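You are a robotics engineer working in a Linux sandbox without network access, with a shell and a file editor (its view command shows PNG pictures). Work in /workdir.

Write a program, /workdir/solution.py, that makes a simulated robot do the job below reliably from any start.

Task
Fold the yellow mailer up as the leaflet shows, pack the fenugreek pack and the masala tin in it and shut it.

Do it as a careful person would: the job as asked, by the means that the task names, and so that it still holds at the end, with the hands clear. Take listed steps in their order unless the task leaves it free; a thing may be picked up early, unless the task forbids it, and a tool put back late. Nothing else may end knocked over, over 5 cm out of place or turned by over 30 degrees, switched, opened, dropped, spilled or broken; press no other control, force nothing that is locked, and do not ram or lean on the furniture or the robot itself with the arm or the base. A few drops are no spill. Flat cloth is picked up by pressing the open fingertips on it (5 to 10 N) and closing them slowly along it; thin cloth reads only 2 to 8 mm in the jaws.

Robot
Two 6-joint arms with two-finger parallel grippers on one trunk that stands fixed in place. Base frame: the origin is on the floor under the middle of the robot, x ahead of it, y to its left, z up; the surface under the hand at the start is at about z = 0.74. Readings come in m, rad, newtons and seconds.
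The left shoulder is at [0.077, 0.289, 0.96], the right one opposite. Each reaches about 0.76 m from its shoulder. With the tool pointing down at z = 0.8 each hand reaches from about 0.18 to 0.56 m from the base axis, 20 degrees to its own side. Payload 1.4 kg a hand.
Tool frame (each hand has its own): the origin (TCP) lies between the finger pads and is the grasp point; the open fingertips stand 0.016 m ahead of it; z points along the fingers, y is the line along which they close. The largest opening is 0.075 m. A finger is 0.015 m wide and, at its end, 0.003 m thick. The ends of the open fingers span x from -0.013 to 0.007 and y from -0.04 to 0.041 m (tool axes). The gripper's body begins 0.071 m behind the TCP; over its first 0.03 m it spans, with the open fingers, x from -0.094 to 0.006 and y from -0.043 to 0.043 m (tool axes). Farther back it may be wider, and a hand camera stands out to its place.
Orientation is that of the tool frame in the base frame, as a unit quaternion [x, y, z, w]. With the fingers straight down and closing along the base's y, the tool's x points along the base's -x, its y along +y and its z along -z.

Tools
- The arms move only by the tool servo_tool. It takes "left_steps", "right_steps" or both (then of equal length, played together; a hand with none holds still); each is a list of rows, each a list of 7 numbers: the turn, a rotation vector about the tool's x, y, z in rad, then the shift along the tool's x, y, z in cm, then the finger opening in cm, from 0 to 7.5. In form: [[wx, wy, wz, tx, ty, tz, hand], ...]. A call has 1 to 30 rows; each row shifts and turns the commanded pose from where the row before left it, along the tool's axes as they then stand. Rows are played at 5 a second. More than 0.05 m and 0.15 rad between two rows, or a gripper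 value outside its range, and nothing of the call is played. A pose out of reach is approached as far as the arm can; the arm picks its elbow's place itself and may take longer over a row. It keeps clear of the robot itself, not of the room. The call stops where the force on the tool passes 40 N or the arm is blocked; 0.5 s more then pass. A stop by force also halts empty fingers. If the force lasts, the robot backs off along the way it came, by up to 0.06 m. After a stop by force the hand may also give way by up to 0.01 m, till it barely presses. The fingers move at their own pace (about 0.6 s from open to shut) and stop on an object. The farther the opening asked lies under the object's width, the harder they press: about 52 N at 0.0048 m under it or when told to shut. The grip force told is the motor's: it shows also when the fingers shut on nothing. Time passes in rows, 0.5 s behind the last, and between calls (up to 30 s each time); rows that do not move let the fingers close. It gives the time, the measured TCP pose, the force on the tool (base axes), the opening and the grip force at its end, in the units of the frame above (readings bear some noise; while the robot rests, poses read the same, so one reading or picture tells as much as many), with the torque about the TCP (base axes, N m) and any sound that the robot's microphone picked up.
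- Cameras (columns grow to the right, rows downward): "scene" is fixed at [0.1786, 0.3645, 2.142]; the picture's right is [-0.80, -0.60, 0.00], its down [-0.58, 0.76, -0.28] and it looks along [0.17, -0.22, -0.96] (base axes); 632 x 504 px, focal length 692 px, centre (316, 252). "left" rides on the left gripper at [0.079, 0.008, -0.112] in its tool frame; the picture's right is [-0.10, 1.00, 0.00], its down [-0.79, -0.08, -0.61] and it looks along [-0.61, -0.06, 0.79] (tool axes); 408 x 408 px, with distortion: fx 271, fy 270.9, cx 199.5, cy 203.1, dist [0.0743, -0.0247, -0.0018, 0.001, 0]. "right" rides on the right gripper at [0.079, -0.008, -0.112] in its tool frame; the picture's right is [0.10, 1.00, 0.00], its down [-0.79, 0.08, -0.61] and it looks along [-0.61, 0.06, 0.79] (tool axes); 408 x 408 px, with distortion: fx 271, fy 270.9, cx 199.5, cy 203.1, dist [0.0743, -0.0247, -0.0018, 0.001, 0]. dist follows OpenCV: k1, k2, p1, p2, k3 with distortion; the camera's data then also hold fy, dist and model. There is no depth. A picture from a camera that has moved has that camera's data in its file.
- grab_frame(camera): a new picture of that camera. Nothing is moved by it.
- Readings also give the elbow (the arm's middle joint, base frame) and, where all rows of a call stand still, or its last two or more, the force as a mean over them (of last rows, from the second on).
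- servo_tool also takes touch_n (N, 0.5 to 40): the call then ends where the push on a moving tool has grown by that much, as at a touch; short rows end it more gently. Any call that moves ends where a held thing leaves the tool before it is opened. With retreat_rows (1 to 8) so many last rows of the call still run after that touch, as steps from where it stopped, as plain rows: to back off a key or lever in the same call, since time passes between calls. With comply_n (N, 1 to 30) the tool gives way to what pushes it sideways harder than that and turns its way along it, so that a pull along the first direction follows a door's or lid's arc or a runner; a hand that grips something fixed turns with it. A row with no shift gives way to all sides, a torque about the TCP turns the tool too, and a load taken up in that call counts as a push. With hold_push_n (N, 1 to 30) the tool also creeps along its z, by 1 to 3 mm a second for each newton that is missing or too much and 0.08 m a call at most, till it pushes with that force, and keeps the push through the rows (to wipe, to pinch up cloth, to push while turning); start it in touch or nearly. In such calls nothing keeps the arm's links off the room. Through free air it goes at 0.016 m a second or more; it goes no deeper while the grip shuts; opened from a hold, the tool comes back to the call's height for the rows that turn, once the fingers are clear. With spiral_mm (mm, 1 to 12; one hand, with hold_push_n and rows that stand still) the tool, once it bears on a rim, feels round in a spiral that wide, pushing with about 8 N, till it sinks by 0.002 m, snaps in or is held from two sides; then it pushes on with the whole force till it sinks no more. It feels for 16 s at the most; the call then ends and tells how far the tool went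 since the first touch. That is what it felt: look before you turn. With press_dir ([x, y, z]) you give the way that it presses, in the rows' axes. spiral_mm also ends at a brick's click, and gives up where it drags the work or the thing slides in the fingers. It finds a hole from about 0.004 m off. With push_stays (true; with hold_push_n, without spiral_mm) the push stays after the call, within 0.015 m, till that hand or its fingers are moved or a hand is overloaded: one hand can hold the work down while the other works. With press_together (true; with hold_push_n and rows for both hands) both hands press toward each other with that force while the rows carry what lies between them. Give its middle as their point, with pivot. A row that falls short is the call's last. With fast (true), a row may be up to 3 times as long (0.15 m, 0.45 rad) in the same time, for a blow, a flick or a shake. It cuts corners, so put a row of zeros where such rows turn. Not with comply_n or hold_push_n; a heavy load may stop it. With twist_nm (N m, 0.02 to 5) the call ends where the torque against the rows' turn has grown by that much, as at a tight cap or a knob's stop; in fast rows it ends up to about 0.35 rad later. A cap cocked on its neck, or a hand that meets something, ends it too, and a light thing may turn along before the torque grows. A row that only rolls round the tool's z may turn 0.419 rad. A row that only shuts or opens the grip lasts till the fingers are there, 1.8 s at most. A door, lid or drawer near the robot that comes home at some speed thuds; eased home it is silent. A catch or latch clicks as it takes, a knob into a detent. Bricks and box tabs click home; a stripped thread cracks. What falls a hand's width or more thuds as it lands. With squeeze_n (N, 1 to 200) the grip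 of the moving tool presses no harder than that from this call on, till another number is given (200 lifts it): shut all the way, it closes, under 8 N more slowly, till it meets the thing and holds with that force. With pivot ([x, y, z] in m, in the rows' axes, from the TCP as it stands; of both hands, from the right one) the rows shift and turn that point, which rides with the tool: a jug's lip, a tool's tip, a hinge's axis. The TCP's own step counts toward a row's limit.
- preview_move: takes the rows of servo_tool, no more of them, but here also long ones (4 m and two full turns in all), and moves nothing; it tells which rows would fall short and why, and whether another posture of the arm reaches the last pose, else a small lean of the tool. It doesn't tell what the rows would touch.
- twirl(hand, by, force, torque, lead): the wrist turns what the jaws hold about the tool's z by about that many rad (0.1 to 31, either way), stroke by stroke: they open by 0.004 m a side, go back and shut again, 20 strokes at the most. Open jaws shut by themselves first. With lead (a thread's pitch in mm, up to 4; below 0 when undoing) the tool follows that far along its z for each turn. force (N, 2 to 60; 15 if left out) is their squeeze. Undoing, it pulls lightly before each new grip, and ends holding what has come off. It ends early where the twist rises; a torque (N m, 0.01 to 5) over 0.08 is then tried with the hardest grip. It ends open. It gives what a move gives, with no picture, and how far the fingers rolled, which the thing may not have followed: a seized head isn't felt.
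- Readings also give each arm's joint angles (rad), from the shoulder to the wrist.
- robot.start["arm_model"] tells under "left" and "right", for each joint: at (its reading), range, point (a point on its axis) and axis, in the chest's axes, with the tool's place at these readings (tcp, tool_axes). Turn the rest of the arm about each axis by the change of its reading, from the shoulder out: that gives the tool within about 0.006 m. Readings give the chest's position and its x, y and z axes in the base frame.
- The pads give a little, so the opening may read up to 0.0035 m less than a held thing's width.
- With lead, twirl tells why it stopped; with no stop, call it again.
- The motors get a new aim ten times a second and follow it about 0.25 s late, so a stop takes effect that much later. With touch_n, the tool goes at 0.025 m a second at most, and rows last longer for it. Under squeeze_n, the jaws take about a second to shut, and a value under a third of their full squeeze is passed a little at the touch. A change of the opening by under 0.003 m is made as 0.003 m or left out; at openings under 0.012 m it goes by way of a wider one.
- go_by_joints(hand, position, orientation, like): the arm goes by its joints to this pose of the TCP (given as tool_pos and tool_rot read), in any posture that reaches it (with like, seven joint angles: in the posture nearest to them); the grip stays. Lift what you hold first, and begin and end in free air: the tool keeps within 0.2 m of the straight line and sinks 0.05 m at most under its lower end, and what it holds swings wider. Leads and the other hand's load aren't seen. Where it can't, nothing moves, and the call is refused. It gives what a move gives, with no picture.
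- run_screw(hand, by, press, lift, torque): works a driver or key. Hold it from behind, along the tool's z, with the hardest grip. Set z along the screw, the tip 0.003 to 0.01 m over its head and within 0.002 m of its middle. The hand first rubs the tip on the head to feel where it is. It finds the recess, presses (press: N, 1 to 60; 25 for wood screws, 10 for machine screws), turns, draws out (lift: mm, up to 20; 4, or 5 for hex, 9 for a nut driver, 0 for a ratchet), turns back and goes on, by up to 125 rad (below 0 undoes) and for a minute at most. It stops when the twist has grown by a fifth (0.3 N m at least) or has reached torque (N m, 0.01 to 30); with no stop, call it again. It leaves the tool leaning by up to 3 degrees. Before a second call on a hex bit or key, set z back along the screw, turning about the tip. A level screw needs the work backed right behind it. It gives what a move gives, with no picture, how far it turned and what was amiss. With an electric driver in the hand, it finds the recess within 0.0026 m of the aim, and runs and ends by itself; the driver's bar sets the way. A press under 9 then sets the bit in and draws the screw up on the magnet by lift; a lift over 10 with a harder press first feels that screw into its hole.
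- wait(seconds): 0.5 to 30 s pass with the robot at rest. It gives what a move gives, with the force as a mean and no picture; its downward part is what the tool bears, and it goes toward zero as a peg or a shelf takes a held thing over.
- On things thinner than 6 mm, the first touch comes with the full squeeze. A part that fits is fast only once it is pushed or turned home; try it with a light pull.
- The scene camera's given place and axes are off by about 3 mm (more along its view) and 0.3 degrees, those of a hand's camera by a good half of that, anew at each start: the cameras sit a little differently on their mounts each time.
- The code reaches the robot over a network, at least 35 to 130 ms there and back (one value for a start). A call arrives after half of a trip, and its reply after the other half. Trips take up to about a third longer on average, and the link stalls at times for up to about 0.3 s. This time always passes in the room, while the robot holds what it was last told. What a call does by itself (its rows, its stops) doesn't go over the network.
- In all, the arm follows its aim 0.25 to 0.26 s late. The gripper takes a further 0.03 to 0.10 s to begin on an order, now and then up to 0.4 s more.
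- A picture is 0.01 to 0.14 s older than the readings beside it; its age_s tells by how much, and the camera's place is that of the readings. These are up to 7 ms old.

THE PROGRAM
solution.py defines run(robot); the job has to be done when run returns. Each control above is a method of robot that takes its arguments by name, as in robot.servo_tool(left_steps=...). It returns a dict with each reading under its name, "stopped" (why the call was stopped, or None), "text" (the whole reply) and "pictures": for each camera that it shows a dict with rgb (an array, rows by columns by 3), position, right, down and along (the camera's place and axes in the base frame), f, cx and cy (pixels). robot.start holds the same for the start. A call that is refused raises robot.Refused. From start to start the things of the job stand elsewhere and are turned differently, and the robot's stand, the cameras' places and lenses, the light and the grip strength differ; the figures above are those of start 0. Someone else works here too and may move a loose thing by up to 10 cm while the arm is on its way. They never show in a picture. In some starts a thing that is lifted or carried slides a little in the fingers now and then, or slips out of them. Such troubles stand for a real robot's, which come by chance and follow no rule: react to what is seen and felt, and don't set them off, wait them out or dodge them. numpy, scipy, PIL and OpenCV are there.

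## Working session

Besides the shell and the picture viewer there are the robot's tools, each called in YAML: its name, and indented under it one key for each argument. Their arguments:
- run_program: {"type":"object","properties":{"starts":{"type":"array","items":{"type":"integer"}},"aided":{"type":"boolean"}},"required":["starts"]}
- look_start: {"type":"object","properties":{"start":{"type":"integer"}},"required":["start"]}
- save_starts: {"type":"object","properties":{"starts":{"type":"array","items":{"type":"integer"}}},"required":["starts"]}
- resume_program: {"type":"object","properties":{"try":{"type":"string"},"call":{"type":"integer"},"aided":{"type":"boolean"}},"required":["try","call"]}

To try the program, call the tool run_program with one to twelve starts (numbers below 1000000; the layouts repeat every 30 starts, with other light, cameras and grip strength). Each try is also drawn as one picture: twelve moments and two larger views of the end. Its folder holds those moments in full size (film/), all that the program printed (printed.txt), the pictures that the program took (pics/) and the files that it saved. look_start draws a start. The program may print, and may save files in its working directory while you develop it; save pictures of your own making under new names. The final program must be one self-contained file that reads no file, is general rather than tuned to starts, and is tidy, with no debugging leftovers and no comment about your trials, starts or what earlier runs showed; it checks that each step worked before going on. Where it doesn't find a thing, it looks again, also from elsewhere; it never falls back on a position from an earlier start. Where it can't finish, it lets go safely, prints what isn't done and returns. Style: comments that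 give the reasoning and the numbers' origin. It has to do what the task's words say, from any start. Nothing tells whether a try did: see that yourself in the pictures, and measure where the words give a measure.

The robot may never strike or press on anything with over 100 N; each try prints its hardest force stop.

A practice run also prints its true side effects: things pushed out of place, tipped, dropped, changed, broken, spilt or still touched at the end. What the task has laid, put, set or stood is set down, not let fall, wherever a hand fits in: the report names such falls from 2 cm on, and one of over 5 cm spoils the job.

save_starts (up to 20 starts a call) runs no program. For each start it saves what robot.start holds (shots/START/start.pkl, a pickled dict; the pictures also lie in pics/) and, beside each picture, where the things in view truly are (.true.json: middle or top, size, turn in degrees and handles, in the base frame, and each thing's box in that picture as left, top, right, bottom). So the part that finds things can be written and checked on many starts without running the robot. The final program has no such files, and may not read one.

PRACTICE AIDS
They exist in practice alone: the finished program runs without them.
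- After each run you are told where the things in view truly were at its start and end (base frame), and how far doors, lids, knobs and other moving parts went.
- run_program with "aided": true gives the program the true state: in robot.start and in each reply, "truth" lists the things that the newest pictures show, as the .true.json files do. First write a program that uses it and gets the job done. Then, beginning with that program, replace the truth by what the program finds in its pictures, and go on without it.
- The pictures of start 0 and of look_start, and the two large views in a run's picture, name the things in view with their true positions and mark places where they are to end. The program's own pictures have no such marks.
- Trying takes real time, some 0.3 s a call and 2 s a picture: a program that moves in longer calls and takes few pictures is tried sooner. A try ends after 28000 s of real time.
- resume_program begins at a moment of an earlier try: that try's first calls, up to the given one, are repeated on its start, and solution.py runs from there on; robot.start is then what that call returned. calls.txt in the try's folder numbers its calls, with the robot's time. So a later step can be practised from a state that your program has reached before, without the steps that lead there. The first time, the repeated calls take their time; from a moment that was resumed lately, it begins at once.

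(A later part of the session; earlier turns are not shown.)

run_program:
  starts: [185,215,229,202,203,192,195,196,198,210,211]

```text
start 185: the program ran to its end; ended at 1403 s after 713 calls; force stops 0; side effects: none; picture: runs/118_start185/film.png
truly, at the start (base frame, m): yellow mailer middle [0.369, 0.042, 0.741], turned -112.0 degrees; fenugreek pack middle [0.512, -0.346, 0.758], turned -109.0 degrees; yellow mailer inside top [0.373, 0.04, 0.743], turned -112.0 degrees; masala tin middle [0.423, -0.316, 0.758], turned -109.0 degrees; yellow mailer front wall middle [0.283, 0.076, 0.741], turned to 0.0 degrees (shut 90.0, open 0.0); yellow mailer right front ear middle [0.237, -0.043, 0.741], turned to -0.0 degrees (shut 90.0, open 0.0); bamboo board middle [0.467, -0.331, 0.744], turned -109.0 degrees; yellow mailer right outer wall middle [0.32, -0.084, 0.741], turned to 0.0 degrees (shut 90.0, open 0.0); yellow mailer right inner wall middle [0.294, -0.148, 0.741], turned to 0.0 degrees (shut 90.0, open 0.0); yellow mailer right wall top middle [0.307, -0.116, 0.741], turned to 0.0 degrees (shut 90.0, open 0.0); yellow mailer right back ear middle [0.408, -0.11, 0.741], turned to 0.0 degrees (shut 90.0, open 0.0); yellow mailer right lid wing middle [0.499, -0.134, 0.741], turned to 0.0 degrees (shut 90.0, open 0.0); yellow mailer left front ear middle [0.331, 0.194, 0.741], turned to -0.0 degrees (shut 90.0, open 0.0); yellow mailer back wall middle [0.456, 0.008, 0.741], turned to -0.0 degrees (shut 90.0, open 0.0); yellow mailer left outer wall middle [0.419, 0.167, 0.741], turned to 0.0 degrees (shut 90.0, open 0.0); yellow mailer left wall top middle [0.432, 0.2, 0.741], turned to 0.0 degrees (shut 90.0, open 0.0)
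truly, at the end (base frame, m): yellow mailer middle [0.426, 0.312, 0.741], turned -137.0 degrees; yellow mailer front wall middle [0.384, 0.357, 0.773], turned to 89.4 degrees (shut 90.0, open 0.0); yellow mailer tuck flap middle [0.386, 0.355, 0.772], turned to 88.2 degrees (shut 90.0, open 0.0); yellow mailer lid middle [0.427, 0.311, 0.802], turned to 91.4 degrees (shut 90.0, open 0.0); yellow mailer right wall top middle [0.353, 0.243, 0.805], turned to 81.0 degrees (shut 90.0, open 0.0); yellow mailer left wall top middle [0.499, 0.38, 0.805], turned to 89.4 degrees (shut 90.0, open 0.0); yellow mailer right lid wing middle [0.36, 0.249, 0.779], turned to 91.5 degrees (shut 90.0, open 0.0); yellow mailer right inner wall middle [0.356, 0.246, 0.775], turned to 98.3 degrees (shut 90.0, open 0.0); yellow mailer right outer wall middle [0.351, 0.241, 0.773], turned to 89.6 degrees (shut 90.0, open 0.0); yellow mailer left inner wall middle [0.496, 0.378, 0.774], turned to 90.0 degrees (shut 90.0, open 0.0); yellow mailer left outer wall middle [0.502, 0.383, 0.773], turned to 89.6 degrees (shut 90.0, open 0.0); yellow mailer back wall middle [0.468, 0.267, 0.773], turned to 90.9 degrees (shut 90.0, open 0.0); bamboo board middle [0.467, -0.331, 0.744], turned -109.0 degrees; mailer leaflet middle [0.856, 0.081, 0.873], turned -76.0 degrees; blue napkin middle [0.642, 0.618, 0.765], its own corners [[0.6, 0.626, 0.741], [0.638, 0.728, 0.741], [0.592, 0.637, 0.789], [0.707, 0.494, 0.743]], 21% lying open
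truly, parts that move: yellow mailer front wall turns from 90 (shut) to 0 (open) degrees: 0 at the start, 0 to 139.5 on the way, 89.4 at the end; yellow mailer right front ear turns from 90 (shut) to 0 (open) degrees: -0 at the start, -6.8 to 139.2 on the way, 89.6 at the end; yellow mailer right outer wall turns from 90 (shut) to 0 (open) degrees: 0 at the start, 0 to 90.4 on the way, 89.6 at the end; yellow mailer right inner wall turns from 90 (shut) to 0 (open) degrees: 0 at the start, -0.1 to 111.3 on the way, 98.3 at the end; yellow mailer right wall top turns from 90 (shut) to 0 (open) degrees: 0 at the start, -0.1 to 98.5 on the way, 81 at the end; yellow mailer right back ear turns from 90 (shut) to 0 (open) degrees: 0 at the start, -21.9 to 141.6 on the way, 89.5 at the end; yellow mailer right lid wing turns from 90 (shut) to 0 (open) degrees: 0 at the start, 0 to 159.1 on the way, 91.5 at the end; yellow mailer left front ear turns from 90 (shut) to 0 (open) degrees: -0 at the start, -6.8 to 149 on the way, 89.5 at the end
Step: lift the back wall
Step: lift the front wall
Step: stand the front wall up
Step: lift the lid
Step: stand the back wall up
Step: fold the left front ear in
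Step: fold the left back ear in
Step: fold the right front ear in
Step: fold the right back ear in
Step: raise the right wall
Step: raise the left wall
Step: lock the right wall
Step: lock the left wall
Step: pack the fenugreek pack
Step: pack the masala tin
Step: fold the right wing
Step: fold the right wing, once more
Step: fold the left wing
Step: bend the flap
Step: shut the lid
The mailer is folded, packed and shut.

start 215: the program ran to its end; ended at 1662 s after 794 calls; force stops 0; side effects: none; picture: runs/118_start215/film.png
truly, at the start (base frame, m): yellow mailer middle [0.369, 0.042, 0.741], turned -112.0 degrees; fenugreek pack middle [0.512, -0.346, 0.758], turned -109.0 degrees; yellow mailer inside top [0.373, 0.04, 0.743], turned -112.0 degrees; masala tin middle [0.423, -0.316, 0.758], turned -109.0 degrees; yellow mailer front wall middle [0.283, 0.076, 0.741], turned to 0.0 degrees (shut 90.0, open 0.0); yellow mailer right front ear middle [0.237, -0.043, 0.741], turned to -0.0 degrees (shut 90.0, open 0.0); yellow mailer right outer wall middle [0.32, -0.084, 0.741], turned to 0.0 degrees (shut 90.0, open 0.0); yellow mailer left front ear middle [0.331, 0.194, 0.741], turned to -0.0 degrees (shut 90.0, open 0.0); yellow mailer right wall top middle [0.307, -0.116, 0.741], turned to 0.0 degrees (shut 90.0, open 0.0); yellow mailer left outer wall middle [0.419, 0.167, 0.741], turned to 0.0 degrees (shut 90.0, open 0.0); yellow mailer back wall middle [0.456, 0.008, 0.741], turned to -0.0 degrees (shut 90.0, open 0.0); yellow mailer right inner wall middle [0.294, -0.148, 0.741], turned to 0.0 degrees (shut 90.0, open 0.0); yellow mailer right back ear middle [0.408, -0.11, 0.741], turned to 0.0 degrees (shut 90.0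, open 0.0); yellow mailer left wall top middle [0.432, 0.2, 0.741], turned to 0.0 degrees (shut 90.0, open 0.0); yellow mailer left back ear middle [0.502, 0.126, 0.741], turned to 0.0 degrees (shut 90.0, open 0.0); yellow mailer left inner wall middle [0.445, 0.232, 0.741], turned to 0.0 degrees (shut 90.0, open 0.0)
truly, at the end (base frame, m): yellow mailer right wall top middle [0.496, 0.078, 0.804], turned to 90.8 degrees (shut 90.0, open 0.0); yellow mailer left wall top middle [0.381, 0.241, 0.804], turned to 93.0 degrees (shut 90.0, open 0.0); yellow mailer right outer wall middle [0.498, 0.075, 0.773], turned to 89.6 degrees (shut 90.0, open 0.0); yellow mailer right lid wing middle [0.492, 0.084, 0.779], turned to 89.1 degrees (shut 90.0, open 0.0); yellow mailer right inner wall middle [0.494, 0.081, 0.773], turned to 88.6 degrees (shut 90.0, open 0.0); yellow mailer left outer wall middle [0.379, 0.244, 0.773], turned to 89.6 degrees (shut 90.0, open 0.0); yellow mailer left lid wing middle [0.387, 0.233, 0.779], turned to 95.7 degrees (shut 90.0, open 0.0); yellow mailer left inner wall middle [0.383, 0.238, 0.773], turned to 86.3 degrees (shut 90.0, open 0.0); yellow mailer lid middle [0.439, 0.159, 0.802], turned to 91.0 degrees (shut 90.0, open 0.0); yellow mailer front wall middle [0.388, 0.124, 0.773], turned to 89.2 degrees (shut 90.0, open 0.0); yellow mailer tuck flap middle [0.39, 0.125, 0.772], turned to 88.6 degrees (shut 90.0, open 0.0); yellow mailer back wall middle [0.488, 0.194, 0.773], turned to 91.2 degrees (shut 90.0, open 0.0); bamboo board middle [0.467, -0.331, 0.744], turned -109.0 degrees; mailer leaflet middle [0.855, 0.081, 0.873], turned -76.0 degrees
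truly, parts that move: yellow mailer front wall turns from 90 (shut) to 0 (open) degrees: 0 at the start, 0 to 139.6 on the way, 89.2 at the end; yellow mailer right front ear turns from 90 (shut) to 0 (open) degrees: -0 at the start, -6.8 to 139.8 on the way, 89.5 at the end; yellow mailer right outer wall turns from 90 (shut) to 0 (open) degrees: 0 at the start, 0 to 90.4 on the way, 89.6 at the end; yellow mailer left front ear turns from 90 (shut) to 0 (open) degrees: -0 at the start, -6.8 to 145 on the way, 89.5 at the end; yellow mailer right wall top turns from 90 (shut) to 0 (open) degrees: 0 at the start, 0 to 98 on the way, 90.8 at the end; yellow mailer left outer wall turns from 90 (shut) to 0 (open) degrees: 0 at the start, -2.5 to 90.4 on the way, 89.6 at the end; yellow mailer back wall turns from 90 (shut) to 0 (open) degrees: -0 at the start, -0 to 144.2 on the way, 91.2 at the end; yellow mailer right inner wall turns from 90 (shut) to 0 (open) degrees: 0 at the start, 0 to 109.6 on the way, 88.6 at the end
Step: lift the back wall
Step: lift the front wall
Step: stand the front wall up
Step: lift the lid
Step: stand the back wall up
Step: fold the left front ear in
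Step: fold the left back ear in
Step: fold the right front ear in
Step: fold the right back ear in
Step: raise the right wall
Step: raise the left wall
Step: lock the right wall
Step: lock the left wall
Step: pack the fenugreek pack
Step: pack the masala tin
Step: fold the right wing
Step: draw the lid back
Step: fold the right wing, once more
Step: fold the left wing
Step: fold the left wing, once more
Step: bend the flap
Step: shut the lid
The mailer is folded, packed and shut.

start 229: the program ran to its end; ended at 1499 s after 745 calls; force stops 0; side effects: none; picture: runs/118_start229/film.png
truly, at the start (base frame, m): yellow mailer middle [0.354, 0.083, 0.741], turned -92.0 degrees; fenugreek pack middle [0.507, -0.314, 0.758], turned -88.0 degrees; yellow mailer inside top [0.358, 0.083, 0.743], turned -92.0 degrees; masala tin middle [0.413, -0.318, 0.758], turned -88.0 degrees; yellow mailer front wall middle [0.261, 0.086, 0.741], turned to 0.0 degrees (shut 90.0, open 0.0); yellow mailer right front ear middle [0.258, -0.042, 0.741], turned to -0.0 degrees (shut 90.0, open 0.0); yellow mailer right outer wall middle [0.35, -0.052, 0.741], turned to 0.0 degrees (shut 90.0, open 0.0); yellow mailer right wall top middle [0.349, -0.087, 0.741], turned to 0.0 degrees (shut 90.0, open 0.0); yellow mailer left front ear middle [0.266, 0.213, 0.741], turned to -0.0 degrees (shut 90.0, open 0.0); yellow mailer back wall middle [0.447, 0.08, 0.741], turned to -0.0 degrees (shut 90.0, open 0.0); yellow mailer right inner wall middle [0.348, -0.121, 0.741], turned to 0.0 degrees (shut 90.0, open 0.0); yellow mailer left outer wall middle [0.358, 0.218, 0.741], turned to 0.0 degrees (shut 90.0, open 0.0); yellow mailer right back ear middle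 [0.442, -0.047, 0.741], turned to 0.0 degrees (shut 90.0, open 0.0); yellow mailer left wall top middle [0.359, 0.253, 0.741], turned to 0.0 degrees (shut 90.0, open 0.0); yellow mailer left back ear middle [0.45, 0.208, 0.741], turned to 0.0 degrees (shut 90.0, open 0.0); yellow mailer left inner wall middle [0.36, 0.287, 0.741], turned to 0.0 degrees (shut 90.0, open 0.0)
truly, at the end (base frame, m): yellow mailer middle [0.411, 0.111, 0.741], turned -134.0 degrees; yellow mailer front wall middle [0.366, 0.154, 0.773], turned to 89.4 degrees (shut 90.0, open 0.0); yellow mailer tuck flap middle [0.369, 0.152, 0.772], turned to 88.4 degrees (shut 90.0, open 0.0); yellow mailer left wall top middle [0.481, 0.183, 0.804], turned to 92.7 degrees (shut 90.0, open 0.0); yellow mailer right wall top middle [0.341, 0.039, 0.805], turned to 85.7 degrees (shut 90.0, open 0.0); yellow mailer left lid wing middle [0.475, 0.176, 0.779], turned to 92.2 degrees (shut 90.0, open 0.0); yellow mailer left inner wall middle [0.478, 0.18, 0.773], turned to 86.6 degrees (shut 90.0, open 0.0); yellow mailer left outer wall middle [0.483, 0.185, 0.773], turned to 89.6 degrees (shut 90.0, open 0.0); yellow mailer lid middle [0.411, 0.111, 0.802], turned to 91.2 degrees (shut 90.0, open 0.0); yellow mailer right lid wing middle [0.347, 0.044, 0.779], turned to 89.1 degrees (shut 90.0, open 0.0); yellow mailer back wall middle [0.455, 0.068, 0.773], turned to 91.0 degrees (shut 90.0, open 0.0); yellow mailer right outer wall middle [0.339, 0.037, 0.773], turned to 89.6 degrees (shut 90.0, open 0.0); yellow mailer right inner wall middle [0.344, 0.042, 0.774], turned to 93.7 degrees (shut 90.0, open 0.0); bamboo board middle [0.46, -0.316, 0.744], turned -88.0 degrees; mailer leaflet middle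 [0.785, 0.021, 0.873], turned -88.0 degrees
truly, parts that move: yellow mailer front wall turns from 90 (shut) to 0 (open) degrees: 0 at the start, 0 to 139.4 on the way, 89.4 at the end; yellow mailer right front ear turns from 90 (shut) to 0 (open) degrees: -0 at the start, -6.7 to 141.2 on the way, 89.5 at the end; yellow mailer right outer wall turns from 90 (shut) to 0 (open) degrees: 0 at the start, -0.8 to 90.4 on the way, 89.6 at the end; yellow mailer right wall top turns from 90 (shut) to 0 (open) degrees: 0 at the start, 0 to 98 on the way, 85.7 at the end; yellow mailer left front ear turns from 90 (shut) to 0 (open) degrees: -0 at the start, -6.7 to 148.3 on the way, 89.5 at the end; yellow mailer back wall turns from 90 (shut) to 0 (open) degrees: -0 at the start, -0 to 144.7 on the way, 91 at the end; yellow mailer right inner wall turns from 90 (shut) to 0 (open) degrees: 0 at the start, -0.2 to 109.7 on the way, 93.7 at the end; yellow mailer left outer wall turns from 90 (shut) to 0 (open) degrees: 0 at the start, 0 to 90.4 on the way, 89.6 at the end
Step: lift the back wall
Step: lift the front wall
Step: lift the front wall, once more
Step: lift the front wall, once more
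Step: lift the front wall, once more
Step: stand the front wall up
Step: lift the lid
Step: stand the back wall up
Step: fold the left front ear in
Step: fold the left back ear in
Step: fold the right front ear in
Step: fold the right back ear in
Step: fold the right back ear in, once more
Step: raise the right wall
Step: raise the left wall
Step: lock the right wall
Step: lock the left wall
Step: pack the fenugreek pack
Step: pack the masala tin
Step: fold the right wing
Step: fold the left wing
Step: bend the flap
Step: shut the lid
The mailer is folded, packed and shut.

start 202: the program ran to its end; ended at 1484 s after 753 calls; force stops 0; side effects: none; picture: runs/118_start202/film.png
truly, at the start (base frame, m): yellow mailer middle [0.392, 0.199, 0.741], turned -102.0 degrees; fenugreek pack middle [0.396, -0.222, 0.758], turned 112.0 degrees; yellow mailer inside top [0.396, 0.199, 0.743], turned -102.0 degrees; masala tin middle [0.483, -0.186, 0.758], turned 112.0 degrees; yellow mailer front wall middle [0.302, 0.219, 0.741], turned to 0.0 degrees (shut 90.0, open 0.0); yellow mailer left front ear middle [0.33, 0.343, 0.741], turned to -0.0 degrees (shut 90.0, open 0.0); yellow mailer right front ear middle [0.276, 0.095, 0.741], turned to -0.0 degrees (shut 90.0, open 0.0); yellow mailer left outer wall middle [0.421, 0.331, 0.741], turned to 0.0 degrees (shut 90.0, open 0.0); yellow mailer right outer wall middle [0.363, 0.068, 0.741], turned to 0.0 degrees (shut 90.0, open 0.0); yellow mailer back wall middle [0.483, 0.179, 0.741], turned to -0.0 degrees (shut 90.0, open 0.0); yellow mailer left wall top middle [0.429, 0.365, 0.741], turned to 0.0 degrees (shut 90.0, open 0.0); yellow mailer right wall top middle [0.356, 0.033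, 0.741], turned to 0.0 degrees (shut 90.0, open 0.0); yellow mailer left back ear middle [0.509, 0.304, 0.741], turned to 0.0 degrees (shut 90.0, open 0.0); yellow mailer right back ear middle [0.455, 0.055, 0.741], turned to 0.0 degrees (shut 90.0, open 0.0); yellow mailer left inner wall middle [0.436, 0.399, 0.741], turned to 0.0 degrees (shut 90.0, open 0.0); yellow mailer right inner wall middle [0.349, 0.0, 0.741], turned to 0.0 degrees (shut 90.0, open 0.0)
truly, at the end (base frame, m): yellow mailer lid middle [0.394, 0.322, 0.802], turned to 91.0 degrees (shut 90.0, open 0.0); yellow mailer left wall top middle [0.464, 0.394, 0.805], turned to 87.6 degrees (shut 90.0, open 0.0); yellow mailer front wall middle [0.349, 0.365, 0.773], turned to 89.2 degrees (shut 90.0, open 0.0); yellow mailer tuck flap middle [0.351, 0.363, 0.772], turned to 88.6 degrees (shut 90.0, open 0.0); yellow mailer left lid wing middle [0.457, 0.387, 0.779], turned to 93.4 degrees (shut 90.0, open 0.0); yellow mailer right wall top middle [0.324, 0.25, 0.805], turned to 90.3 degrees (shut 90.0, open 0.0); yellow mailer left inner wall middle [0.461, 0.391, 0.774], turned to 91.8 degrees (shut 90.0, open 0.0); yellow mailer left outer wall middle [0.466, 0.396, 0.773], turned to 89.6 degrees (shut 90.0, open 0.0); yellow mailer right lid wing middle [0.33, 0.256, 0.779], turned to 89.4 degrees (shut 90.0, open 0.0); yellow mailer right inner wall middle [0.327, 0.253, 0.773], turned to 89.1 degrees (shut 90.0, open 0.0); yellow mailer right outer wall middle [0.322, 0.248, 0.773], turned to 89.6 degrees (shut 90.0, open 0.0); yellow mailer back wall middle [0.437, 0.28, 0.773], turned to 91.2 degrees (shut 90.0, open 0.0); bamboo board middle [0.439, -0.204, 0.744], turned 112.0 degrees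; mailer leaflet middle [0.804, 0.139, 0.873], turned -91.0 degrees
truly, parts that move: yellow mailer front wall turns from 90 (shut) to 0 (open) degrees: 0 at the start, 0 to 139.4 on the way, 89.2 at the end; yellow mailer left front ear turns from 90 (shut) to 0 (open) degrees: -0 at the start, -6.7 to 144.1 on the way, 89.5 at the end; yellow mailer right front ear turns from 90 (shut) to 0 (open) degrees: -0 at the start, -6.7 to 141.1 on the way, 89.5 at the end; yellow mailer left outer wall turns from 90 (shut) to 0 (open) degrees: 0 at the start, 0 to 90.4 on the way, 89.6 at the end; yellow mailer right outer wall turns from 90 (shut) to 0 (open) degrees: 0 at the start, -1.1 to 90.4 on the way, 89.6 at the end; yellow mailer back wall turns from 90 (shut) to 0 (open) degrees: -0 at the start, -0 to 145.7 on the way, 91.2 at the end; yellow mailer left wall top turns from 90 (shut) to 0 (open) degrees: 0 at the start, 0 to 98.1 on the way, 87.6 at the end; yellow mailer right wall top turns from 90 (shut) to 0 (open) degrees: 0 at the start, 0 to 98.8 on the way, 90.3 at the end
Step: lift the back wall
Step: lift the front wall
Step: stand the front wall up
Step: lift the lid
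Step: stand the back wall up
Step: fold the left front ear in
Step: fold the left back ear in
Step: fold the right front ear in
Step: fold the right back ear in
Step: raise the right wall
Step: raise the left wall
Step: lock the right wall
Step: lock the left wall
Step: pack the fenugreek pack
Broken off: the right arm was stopped: stopped in row 6 (right hand): the held thing left the tool; the commanded pose is now the measured one
Step: pack the fenugreek pack, once more
Step: pack the masala tin
Step: fold the right wing
Step: fold the left wing
Step: bend the flap
Step: shut the lid
The mailer is folded, packed and shut.

start 203: the program ran to its end; ended at 1685 s after 832 calls; force stops 0; side effects: none; picture: runs/118_start203/film.png
truly, at the start (base frame, m): yellow mailer middle [0.41, 0.195, 0.741], turned -106.0 degrees; fenugreek pack middle [0.345, -0.25, 0.758], turned 116.0 degrees; yellow mailer inside top [0.414, 0.194, 0.743], turned -106.0 degrees; masala tin middle [0.43, -0.209, 0.758], turned 116.0 degrees; yellow mailer front wall middle [0.321, 0.22, 0.741], turned to 0.0 degrees (shut 90.0, open 0.0); yellow mailer right front ear middle [0.287, 0.097, 0.741], turned to -0.0 degrees (shut 90.0, open 0.0); yellow mailer right outer wall middle [0.373, 0.065, 0.741], turned to 0.0 degrees (shut 90.0, open 0.0); yellow mailer right wall top middle [0.364, 0.031, 0.741], turned to 0.0 degrees (shut 90.0, open 0.0); yellow mailer back wall middle [0.5, 0.169, 0.741], turned to -0.0 degrees (shut 90.0, open 0.0); yellow mailer right back ear middle [0.464, 0.047, 0.741], turned to 0.0 degrees (shut 90.0, open 0.0); yellow mailer right inner wall middle [0.355, -0.002, 0.741], turned to 0.0 degrees (shut 90.0, open 0.0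); yellow mailer left front ear middle [0.357, 0.342, 0.741], turned to -0.0 degrees (shut 90.0, open 0.0); yellow mailer left outer wall middle [0.447, 0.325, 0.741], turned to 0.0 degrees (shut 90.0, open 0.0); yellow mailer left wall top middle [0.456, 0.358, 0.741], turned to 0.0 degrees (shut 90.0, open 0.0); yellow mailer left back ear middle [0.533, 0.292, 0.741], turned to 0.0 degrees (shut 90.0, open 0.0); yellow mailer lid middle [0.588, 0.144, 0.741], turned to 0.0 degrees (shut 90.0, open 0.0)
truly, at the end (base frame, m): yellow mailer right wall top middle [0.488, 0.086, 0.805], turned to 89.8 degrees (shut 90.0, open 0.0); yellow mailer right outer wall middle [0.49, 0.083, 0.773], turned to 89.6 degrees (shut 90.0, open 0.0); yellow mailer left wall top middle [0.375, 0.251, 0.805], turned to 89.8 degrees (shut 90.0, open 0.0); yellow mailer right lid wing middle [0.483, 0.093, 0.779], turned to 92.0 degrees (shut 90.0, open 0.0); yellow mailer right inner wall middle [0.486, 0.089, 0.774], turned to 89.5 degrees (shut 90.0, open 0.0); bamboo board middle [0.387, -0.229, 0.744], turned 116.0 degrees; yellow mailer left outer wall middle [0.373, 0.254, 0.773], turned to 89.6 degrees (shut 90.0, open 0.0); yellow mailer left lid wing middle [0.38, 0.245, 0.779], turned to 89.1 degrees (shut 90.0, open 0.0); yellow mailer left inner wall middle [0.377, 0.248, 0.774], turned to 89.5 degrees (shut 90.0, open 0.0); yellow mailer front wall middle [0.381, 0.134, 0.773], turned to 89.2 degrees (shut 90.0, open 0.0); yellow mailer tuck flap middle [0.383, 0.135, 0.772], turned to 88.5 degrees (shut 90.0, open 0.0); yellow mailer lid middle [0.432, 0.169, 0.802], turned to 91.1 degrees (shut 90.0, open 0.0); yellow mailer back wall middle [0.482, 0.203, 0.773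], turned to 91.1 degrees (shut 90.0, open 0.0)
truly, parts that move: yellow mailer front wall turns from 90 (shut) to 0 (open) degrees: 0 at the start, 0 to 140.5 on the way, 89.2 at the end; yellow mailer right front ear turns from 90 (shut) to 0 (open) degrees: -0 at the start, -8.8 to 141 on the way, 89.5 at the end; yellow mailer right outer wall turns from 90 (shut) to 0 (open) degrees: 0 at the start, -6.2 to 90.4 on the way, 89.6 at the end; yellow mailer right wall top turns from 90 (shut) to 0 (open) degrees: 0 at the start, 0 to 97.9 on the way, 89.8 at the end; yellow mailer back wall turns from 90 (shut) to 0 (open) degrees: -0 at the start, -0.9 to 144.5 on the way, 91.1 at the end; yellow mailer right back ear turns from 90 (shut) to 0 (open) degrees: 0 at the start, -19.1 to 142 on the way, 89.5 at the end; yellow mailer right inner wall turns from 90 (shut) to 0 (open) degrees: 0 at the start, 0 to 110.4 on the way, 89.5 at the end; yellow mailer left front ear turns from 90 (shut) to 0 (open) degrees: -0 at the start, -8.8 to 147.3 on the way, 89.5 at the end
Step: lift the back wall
Broken off: the jaws got no hold
Step: lift the front wall
Step: lift the front wall, once more
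Step: stand the front wall up
Step: lift the lid
Step: stand the back wall up
Step: fold the left front ear in
Step: fold the left back ear in
Step: fold the right front ear in
Step: fold the right back ear in
Step: raise the right wall
Step: raise the left wall
Step: lock the right wall
Step: lock the left wall
Step: pack the fenugreek pack
Step: pack the masala tin
Step: fold the right wing
Step: draw the lid back
Step: fold the right wing, once more
Step: fold the right wing, once more
Step: fold the left wing
Step: bend the flap
Step: shut the lid
Step: press the lid home
The mailer is folded, packed and shut.

start 192: the program ran to its end; ended at 1311 s after 691 calls; force stops 1, the hardest at 40 N; side effects: none; picture: runs/118_start192/film.png
truly, at the start (base frame, m): yellow mailer middle [0.466, 0.091, 0.741], turned -75.0 degrees; fenugreek pack middle [0.631, -0.26, 0.758], turned -79.0 degrees; yellow mailer inside top [0.469, 0.092, 0.743], turned -75.0 degrees; masala tin middle [0.539, -0.278, 0.758], turned -79.0 degrees; yellow mailer front wall middle [0.376, 0.067, 0.741], turned to 0.0 degrees (shut 90.0, open 0.0); yellow mailer left front ear middle [0.344, 0.19, 0.741], turned to -0.0 degrees (shut 90.0, open 0.0); yellow mailer right front ear middle [0.41, -0.056, 0.741], turned to -0.0 degrees (shut 90.0, open 0.0); yellow mailer left outer wall middle [0.431, 0.221, 0.741], turned to 0.0 degrees (shut 90.0, open 0.0); yellow mailer left wall top middle [0.422, 0.255, 0.741], turned to 0.0 degrees (shut 90.0, open 0.0); yellow mailer right outer wall middle [0.5, -0.04, 0.741], turned to 0.0 degrees (shut 90.0, open 0.0); yellow mailer left inner wall middle [0.413, 0.288, 0.741], turned to 0.0 degrees (shut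 90.0, open 0.0); yellow mailer back wall middle [0.556, 0.115, 0.741], turned to -0.0 degrees (shut 90.0, open 0.0); yellow mailer right wall top middle [0.509, -0.073, 0.741], turned to 0.0 degrees (shut 90.0, open 0.0); yellow mailer left back ear middle [0.521, 0.237, 0.741], turned to 0.0 degrees (shut 90.0, open 0.0); yellow mailer right inner wall middle [0.518, -0.107, 0.741], turned to 0.0 degrees (shut 90.0, open 0.0); yellow mailer right back ear middle [0.587, -0.009, 0.741], turned to 0.0 degrees (shut 90.0, open 0.0)
truly, at the end (base frame, m): yellow mailer front wall middle [0.372, 0.325, 0.773], turned to 89.2 degrees (shut 90.0, open 0.0); yellow mailer tuck flap middle [0.374, 0.322, 0.772], turned to 88.6 degrees (shut 90.0, open 0.0); yellow mailer lid middle [0.415, 0.28, 0.802], turned to 91.0 degrees (shut 90.0, open 0.0); yellow mailer left wall top middle [0.487, 0.349, 0.805], turned to 81.0 degrees (shut 90.0, open 0.0); yellow mailer left lid wing middle [0.481, 0.342, 0.779], turned to 92.5 degrees (shut 90.0, open 0.0); yellow mailer right wall top middle [0.342, 0.211, 0.805], turned to 81.9 degrees (shut 90.0, open 0.0); yellow mailer left inner wall middle [0.484, 0.346, 0.775], turned to 98.3 degrees (shut 90.0, open 0.0); yellow mailer left outer wall middle [0.489, 0.351, 0.773], turned to 89.6 degrees (shut 90.0, open 0.0); yellow mailer right lid wing middle [0.348, 0.216, 0.779], turned to 91.1 degrees (shut 90.0, open 0.0); yellow mailer right outer wall middle [0.34, 0.208, 0.773], turned to 89.6 degrees (shut 90.0, open 0.0); yellow mailer right inner wall middle [0.345, 0.213, 0.774], turned to 97.4 degrees (shut 90.0, open 0.0); yellow mailer back wall middle [0.457, 0.236, 0.773], turned to 91.2 degrees (shut 90.0, open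 0.0); bamboo board middle [0.586, -0.269, 0.744], turned -79.0 degrees
truly, parts that move: yellow mailer front wall turns from 90 (shut) to 0 (open) degrees: 0 at the start, 0 to 139.8 on the way, 89.2 at the end; yellow mailer left front ear turns from 90 (shut) to 0 (open) degrees: -0 at the start, -7.4 to 147.1 on the way, 89.5 at the end; yellow mailer right front ear turns from 90 (shut) to 0 (open) degrees: -0 at the start, -7.4 to 147 on the way, 89.5 at the end; yellow mailer left outer wall turns from 90 (shut) to 0 (open) degrees: 0 at the start, -1.3 to 90.4 on the way, 89.6 at the end; yellow mailer left wall top turns from 90 (shut) to 0 (open) degrees: 0 at the start, 0 to 98.9 on the way, 81 at the end; yellow mailer right outer wall turns from 90 (shut) to 0 (open) degrees: 0 at the start, 0 to 90.4 on the way, 89.6 at the end; yellow mailer left inner wall turns from 90 (shut) to 0 (open) degrees: 0 at the start, -0.2 to 107.8 on the way, 98.3 at the end; yellow mailer back wall turns from 90 (shut) to 0 (open) degrees: -0 at the start, -0 to 146.3 on the way, 91.2 at the end
Step: lift the back wall
Broken off: the left arm was stopped: stopped in row 3 (left hand): the held thing left the tool; the commanded pose is now the measured one
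Step: lift the back wall, once more
Step: lift the front wall
Step: stand the front wall up
Step: lift the lid
Step: stand the back wall up
Step: fold the left front ear in
Step: fold the left back ear in
Step: fold the right front ear in
Step: fold the right back ear in
Step: raise the right wall
Step: raise the left wall
Step: lock the right wall
Step: lock the left wall
Step: pack the fenugreek pack
Step: pack the masala tin
Step: fold the right wing
Step: fold the left wing
Step: bend the flap
Step: shut the lid
The mailer is folded, packed and shut.

start 195: the program ran to its end; ended at 1562 s after 856 calls; force stops 1, the hardest at 40 N; side effects: none; picture: runs/118_start195/film.png
truly, at the start (base frame, m): yellow mailer middle [0.386, 0.133, 0.741], turned -69.0 degrees; fenugreek pack middle [0.546, -0.238, 0.758], turned 125.0 degrees; yellow mailer inside top [0.39, 0.134, 0.743], turned -69.0 degrees; masala tin middle [0.623, -0.185, 0.758], turned 125.0 degrees; yellow mailer left outer wall middle [0.337, 0.259, 0.741], turned to 0.0 degrees (shut 90.0, open 0.0); yellow mailer front wall middle [0.3, 0.099, 0.741], turned to 0.0 degrees (shut 90.0, open 0.0); yellow mailer left front ear middle [0.255, 0.218, 0.741], turned to -0.0 degrees (shut 90.0, open 0.0); yellow mailer left wall top middle [0.325, 0.291, 0.741], turned to 0.0 degrees (shut 90.0, open 0.0); yellow mailer back wall middle [0.473, 0.167, 0.741], turned to -0.0 degrees (shut 90.0, open 0.0); yellow mailer left back ear middle [0.425, 0.285, 0.741], turned to 0.0 degrees (shut 90.0, open 0.0); yellow mailer left inner wall middle [0.312, 0.323, 0.741], turned to 0.0 degrees (shut 90.0, open 0.0); yellow mailer right outer wall middle [0.435, 0.007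, 0.741], turned to 0.0 degrees (shut 90.0, open 0.0); yellow mailer right front ear middle [0.347, -0.019, 0.741], turned to -0.0 degrees (shut 90.0, open 0.0); yellow mailer lid middle [0.558, 0.2, 0.741], turned to 0.0 degrees (shut 90.0, open 0.0); yellow mailer left lid wing middle [0.517, 0.308, 0.741], turned to 0.0 degrees (shut 90.0, open 0.0); yellow mailer right back ear middle [0.518, 0.048, 0.741], turned to 0.0 degrees (shut 90.0, open 0.0)
truly, at the end (base frame, m): yellow mailer right wall top middle [0.378, -0.001, 0.805], turned to 89.1 degrees (shut 90.0, open 0.0); yellow mailer right lid wing middle [0.384, 0.005, 0.779], turned to 89.7 degrees (shut 90.0, open 0.0); yellow mailer right outer wall middle [0.376, -0.003, 0.773], turned to 89.6 degrees (shut 90.0, open 0.0); yellow mailer right inner wall middle [0.381, 0.002, 0.774], turned to 90.2 degrees (shut 90.0, open 0.0); yellow mailer back wall middle [0.492, 0.028, 0.773], turned to 91.1 degrees (shut 90.0, open 0.0); yellow mailer lid middle [0.449, 0.07, 0.802], turned to 91.1 degrees (shut 90.0, open 0.0); bamboo board middle [0.584, -0.212, 0.744], turned 125.0 degrees; yellow mailer tuck flap middle [0.407, 0.112, 0.772], turned to 88.5 degrees (shut 90.0, open 0.0); yellow mailer front wall middle [0.404, 0.114, 0.773], turned to 89.3 degrees (shut 90.0, open 0.0); yellow mailer left wall top middle [0.519, 0.142, 0.805], turned to 83.3 degrees (shut 90.0, open 0.0); yellow mailer left inner wall middle [0.516, 0.139, 0.774], turned to 96.0 degrees (shut 90.0, open 0.0); yellow mailer left outer wall middle [0.521, 0.145, 0.773], turned to 89.6 degrees (shut 90.0, open 0.0); yellow t-shirt middle [0.633, -0.44, 0.772], its own corners (two of the hem, then the upper outer ends)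 [[0.554, -0.445, 0.741], [0.626, -0.437, 0.741], [0.682, -0.539, 0.741], [0.578, -0.363, 0.741]], the middle of its top edge [0.717, -0.463, 0.745], 21% lying open
truly, parts that move: yellow mailer left outer wall turns from 90 (shut) to 0 (open) degrees: 0 at the start, -0.9 to 90.4 on the way, 89.6 at the end; yellow mailer front wall turns from 90 (shut) to 0 (open) degrees: 0 at the start, 0 to 139.7 on the way, 89.3 at the end; yellow mailer left front ear turns from 90 (shut) to 0 (open) degrees: -0 at the start, -7.2 to 144.4 on the way, 89.6 at the end; yellow mailer left wall top turns from 90 (shut) to 0 (open) degrees: 0 at the start, 0 to 98.1 on the way, 83.3 at the end; yellow mailer back wall turns from 90 (shut) to 0 (open) degrees: -0 at the start, -0 to 144.4 on the way, 91.1 at the end; yellow mailer left back ear turns from 90 (shut) to 0 (open) degrees: 0 at the start, -18.7 to 139.7 on the way, 89.5 at the end; yellow mailer left inner wall turns from 90 (shut) to 0 (open) degrees: 0 at the start, -0.1 to 108.7 on the way, 96 at the end; yellow mailer right outer wall turns from 90 (shut) to 0 (open) degrees: 0 at the start, 0 to 90.4 on the way, 89.6 at the end
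Step: lift the back wall
Broken off: the jaws got no hold
Step: lift the back wall, once more
Broken off: the jaws got no hold
Step: lift the back wall, once more
Step: lift the front wall
Step: stand the front wall up
Step: lift the lid
Step: stand the back wall up
Step: fold the left front ear in
Step: fold the left back ear in
Step: fold the right front ear in
Step: fold the right back ear in
Step: raise the right wall
Step: raise the left wall
Step: lock the right wall
Step: lock the left wall
Step: pack the fenugreek pack
Step: pack the masala tin
Broken off: the right arm does not reach there
Step: pack the masala tin, once more
Step: fold the right wing
Step: fold the left wing
Step: bend the flap
Step: shut the lid
The mailer is folded, packed and shut.

start 196: the program ran to its end; ended at 1434 s after 724 calls; force stops 0; side effects: none; picture: runs/118_start196/film.png
truly, at the start (base frame, m): yellow mailer middle [0.388, 0.272, 0.741], turned -89.0 degrees; fenugreek pack middle [0.464, -0.177, 0.758], turned 153.0 degrees; yellow mailer inside top [0.392, 0.272, 0.743], turned -89.0 degrees; masala tin middle [0.506, -0.093, 0.758], turned 153.0 degrees; yellow mailer front wall middle [0.296, 0.27, 0.741], turned to 0.0 degrees (shut 90.0, open 0.0); yellow mailer right front ear middle [0.3, 0.142, 0.741], turned to -0.0 degrees (shut 90.0, open 0.0); yellow mailer left front ear middle [0.293, 0.397, 0.741], turned to -0.0 degrees (shut 90.0, open 0.0); yellow mailer right outer wall middle [0.392, 0.137, 0.741], turned to 0.0 degrees (shut 90.0, open 0.0); yellow mailer left outer wall middle [0.385, 0.407, 0.741], turned to 0.0 degrees (shut 90.0, open 0.0); yellow mailer back wall middle [0.482, 0.274, 0.741], turned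 to -0.0 degrees (shut 90.0, open 0.0); yellow mailer right wall top middle [0.393, 0.102, 0.741], turned to 0.0 degrees (shut 90.0, open 0.0); yellow mailer left wall top middle [0.384, 0.442, 0.741], turned to 0.0 degrees (shut 90.0, open 0.0); yellow mailer right inner wall middle [0.394, 0.068, 0.741], turned to 0.0 degrees (shut 90.0, open 0.0); yellow mailer right back ear middle [0.483, 0.147, 0.741], turned to 0.0 degrees (shut 90.0, open 0.0); yellow mailer left inner wall middle [0.383, 0.476, 0.741], turned to 0.0 degrees (shut 90.0, open 0.0); yellow mailer left back ear middle [0.477, 0.402, 0.741], turned to 0.0 degrees (shut 90.0, open 0.0)
truly, at the end (base frame, m): bamboo board middle [0.485, -0.135, 0.744], turned 153.0 degrees; yellow mailer left wall top middle [0.359, 0.236, 0.805], turned to 85.7 degrees (shut 90.0, open 0.0); yellow mailer right wall top middle [0.474, 0.071, 0.805], turned to 80.3 degrees (shut 90.0, open 0.0); yellow mailer right outer wall middle [0.476, 0.069, 0.773], turned to 89.6 degrees (shut 90.0, open 0.0); yellow mailer right inner wall middle [0.471, 0.074, 0.775], turned to 98.9 degrees (shut 90.0, open 0.0); yellow mailer right lid wing middle [0.469, 0.078, 0.779], turned to 90.0 degrees (shut 90.0, open 0.0); yellow mailer left lid wing middle [0.364, 0.229, 0.779], turned to 89.6 degrees (shut 90.0, open 0.0); yellow mailer left outer wall middle [0.357, 0.239, 0.773], turned to 89.6 degrees (shut 90.0, open 0.0); yellow mailer left inner wall middle [0.361, 0.233, 0.774], turned to 93.6 degrees (shut 90.0, open 0.0); yellow mailer lid middle [0.417, 0.154, 0.802], turned to 91.0 degrees (shut 90.0, open 0.0); yellow mailer front wall middle [0.366, 0.118, 0.773], turned to 89.2 degrees (shut 90.0, open 0.0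); yellow mailer tuck flap middle [0.368, 0.12, 0.772], turned to 88.6 degrees (shut 90.0, open 0.0); yellow mailer back wall middle [0.466, 0.188, 0.773], turned to 91.2 degrees (shut 90.0, open 0.0); yellow t-shirt middle [0.583, -0.39, 0.772], its own corners (two of the hem, then the upper outer ends) [[0.504, -0.395, 0.741], [0.576, -0.387, 0.741], [0.632, -0.489, 0.741], [0.528, -0.313, 0.741]], the middle of its top edge [0.667, -0.414, 0.745], 21% lying open; mailer leaflet middle [0.804, 0.157, 0.873], turned -84.0 degrees
truly, parts that move: yellow mailer front wall turns from 90 (shut) to 0 (open) degrees: 0 at the start, 0 to 139.8 on the way, 89.2 at the end; yellow mailer right front ear turns from 90 (shut) to 0 (open) degrees: -0 at the start, -7.4 to 138.5 on the way, 89.6 at the end; yellow mailer left front ear turns from 90 (shut) to 0 (open) degrees: -0 at the start, -7.4 to 145.2 on the way, 89.5 at the end; yellow mailer right outer wall turns from 90 (shut) to 0 (open) degrees: 0 at the start, 0 to 90.4 on the way, 89.6 at the end; yellow mailer left outer wall turns from 90 (shut) to 0 (open) degrees: 0 at the start, -0.5 to 90.4 on the way, 89.6 at the end; yellow mailer back wall turns from 90 (shut) to 0 (open) degrees: -0 at the start, -0 to 145.4 on the way, 91.2 at the end; yellow mailer right wall top turns from 90 (shut) to 0 (open) degrees: 0 at the start, 0 to 98.1 on the way, 80.3 at the end; yellow mailer left wall top turns from 90 (shut) to 0 (open) degrees: 0 at the start, 0 to 98.1 on the way, 85.7 at the end
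Step: lift the back wall
Step: lift the front wall
Step: stand the front wall up
Step: lift the lid
Step: stand the back wall up
Step: fold the left front ear in
Step: fold the left back ear in
Step: fold the right front ear in
Step: fold the right back ear in
Step: fold the right back ear in, once more
Step: raise the right wall
Step: raise the left wall
Step: lock the right wall
Step: lock the left wall
Step: pack the fenugreek pack
Step: pack the masala tin
Step: fold the right wing
Step: fold the left wing
Step: bend the flap
Step: shut the lid
The mailer is folded, packed and shut.

start 198: the program ran to its end; ended at 1602 s after 795 calls; force stops 1, the hardest at 40 N; side effects: none; picture: runs/118_start198/film.png
truly, at the start (base frame, m): yellow mailer middle [0.435, 0.179, 0.741], turned -81.0 degrees; fenugreek pack middle [0.36, -0.187, 0.758], turned 117.0 degrees; yellow mailer inside top [0.439, 0.18, 0.743], turned -81.0 degrees; masala tin middle [0.444, -0.144, 0.758], turned 117.0 degrees; yellow mailer front wall middle [0.344, 0.164, 0.741], turned to 0.0 degrees (shut 90.0, open 0.0); yellow mailer left front ear middle [0.324, 0.29, 0.741], turned to -0.0 degrees (shut 90.0, open 0.0); yellow mailer left outer wall middle [0.413, 0.312, 0.741], turned to 0.0 degrees (shut 90.0, open 0.0); yellow mailer left wall top middle [0.407, 0.347, 0.741], turned to 0.0 degrees (shut 90.0, open 0.0); yellow mailer left inner wall middle [0.402, 0.381, 0.741], turned to 0.0 degrees (shut 90.0, open 0.0); yellow mailer right front ear middle [0.365, 0.038, 0.741], turned to -0.0 degrees (shut 90.0, open 0.0); yellow mailer back wall middle [0.527, 0.194, 0.741], turned to -0.0 degrees (shut 90.0, open 0.0); yellow mailer left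 back ear middle [0.505, 0.32, 0.741], turned to 0.0 degrees (shut 90.0, open 0.0); yellow mailer right outer wall middle [0.457, 0.046, 0.741], turned to 0.0 degrees (shut 90.0, open 0.0); yellow mailer right wall top middle [0.463, 0.011, 0.741], turned to 0.0 degrees (shut 90.0, open 0.0); yellow mailer right back ear middle [0.546, 0.068, 0.741], turned to 0.0 degrees (shut 90.0, open 0.0); yellow mailer right inner wall middle [0.468, -0.022, 0.741], turned to 0.0 degrees (shut 90.0, open 0.0)
truly, at the end (base frame, m): yellow mailer middle [0.423, 0.317, 0.741], turned -136.0 degrees; yellow mailer front wall middle [0.38, 0.361, 0.773], turned to 89.2 degrees (shut 90.0, open 0.0); yellow mailer tuck flap middle [0.382, 0.359, 0.772], turned to 88.6 degrees (shut 90.0, open 0.0); yellow mailer lid middle [0.423, 0.316, 0.802], turned to 91.0 degrees (shut 90.0, open 0.0); yellow mailer right wall top middle [0.351, 0.247, 0.805], turned to 87.2 degrees (shut 90.0, open 0.0); yellow mailer left wall top middle [0.495, 0.386, 0.805], turned to 87.1 degrees (shut 90.0, open 0.0); yellow mailer right lid wing middle [0.357, 0.252, 0.779], turned to 89.1 degrees (shut 90.0, open 0.0); yellow mailer right inner wall middle [0.354, 0.25, 0.774], turned to 92.1 degrees (shut 90.0, open 0.0); yellow mailer right outer wall middle [0.349, 0.245, 0.773], turned to 89.6 degrees (shut 90.0, open 0.0); bamboo board middle [0.402, -0.166, 0.744], turned 117.0 degrees; yellow mailer left inner wall middle [0.492, 0.384, 0.774], turned to 92.2 degrees (shut 90.0, open 0.0); yellow mailer left outer wall middle [0.498, 0.389, 0.773], turned to 89.6 degrees (shut 90.0, open 0.0); yellow mailer back wall middle [0.465, 0.273, 0.773], turned to 91.2 degrees (shut 90.0, open 0.0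); mailer leaflet middle [0.863, 0.145, 0.873], turned -81.0 degrees
truly, parts that move: yellow mailer front wall turns from 90 (shut) to 0 (open) degrees: 0 at the start, 0 to 140.2 on the way, 89.2 at the end; yellow mailer left front ear turns from 90 (shut) to 0 (open) degrees: -0 at the start, -8.3 to 151.2 on the way, 89.5 at the end; yellow mailer left outer wall turns from 90 (shut) to 0 (open) degrees: 0 at the start, -4.8 to 90.4 on the way, 89.6 at the end; yellow mailer left wall top turns from 90 (shut) to 0 (open) degrees: 0 at the start, -0.4 to 98.2 on the way, 87.1 at the end; yellow mailer left inner wall turns from 90 (shut) to 0 (open) degrees: 0 at the start, -0.2 to 108.8 on the way, 92.2 at the end; yellow mailer right front ear turns from 90 (shut) to 0 (open) degrees: -0 at the start, -8.3 to 155.3 on the way, 89.5 at the end; yellow mailer back wall turns from 90 (shut) to 0 (open) degrees: -0 at the start, -0 to 144.5 on the way, 91.2 at the end; yellow mailer left back ear turns from 90 (shut) to 0 (open) degrees: 0 at the start, -18.8 to 142.6 on the way, 89.5 at the end
Step: lift the back wall
Step: lift the front wall
Step: stand the front wall up
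Step: lift the lid
Step: stand the back wall up
Step: fold the left front ear in
Step: fold the left back ear in
Step: fold the right front ear in
Step: fold the right back ear in
Step: fold the right back ear in, once more
Step: raise the right wall
Step: raise the left wall
Step: raise the left wall, once more
Step: lock the right wall
Step: lock the left wall
Step: pack the fenugreek pack
Step: pack the masala tin
Step: fold the right wing
Step: fold the left wing
Step: bend the flap
Step: shut the lid
The mailer is folded, packed and shut.

start 210: the program ran to its end; ended at 1434 s after 689 calls; force stops 0; side effects: none; picture: runs/118_start210/film.png
truly, at the start (base frame, m): yellow mailer middle [0.398, 0.166, 0.741], turned -63.0 degrees; fenugreek pack middle [0.498, -0.222, 0.758], turned -40.0 degrees; yellow mailer inside top [0.402, 0.168, 0.743], turned -63.0 degrees; masala tin middle [0.438, -0.294, 0.758], turned -40.0 degrees; yellow mailer front wall middle [0.316, 0.124, 0.741], turned to 0.0 degrees (shut 90.0, open 0.0); yellow mailer right front ear middle [0.374, 0.011, 0.741], turned to -0.0 degrees (shut 90.0, open 0.0); yellow mailer left front ear middle [0.259, 0.238, 0.741], turned to -0.0 degrees (shut 90.0, open 0.0); yellow mailer right outer wall middle [0.459, 0.046, 0.741], turned to 0.0 degrees (shut 90.0, open 0.0); yellow mailer left outer wall middle [0.338, 0.287, 0.741], turned to 0.0 degrees (shut 90.0, open 0.0); yellow mailer right wall top middle [0.475, 0.015, 0.741], turned to 0.0 degrees (shut 90.0, open 0.0); yellow mailer back wall middle [0.482, 0.208, 0.741], turned to -0.0 degrees (shut 90.0, open 0.0); yellow mailer left wall top middle [0.322, 0.318, 0.741], turned to 0.0 degrees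 (shut 90.0, open 0.0); yellow mailer right inner wall middle [0.491, -0.016, 0.741], turned to 0.0 degrees (shut 90.0, open 0.0); yellow mailer right back ear middle [0.538, 0.094, 0.741], turned to 0.0 degrees (shut 90.0, open 0.0); yellow mailer left back ear middle [0.423, 0.321, 0.741], turned to 0.0 degrees (shut 90.0, open 0.0); yellow mailer left inner wall middle [0.306, 0.348, 0.741], turned to 0.0 degrees (shut 90.0, open 0.0)
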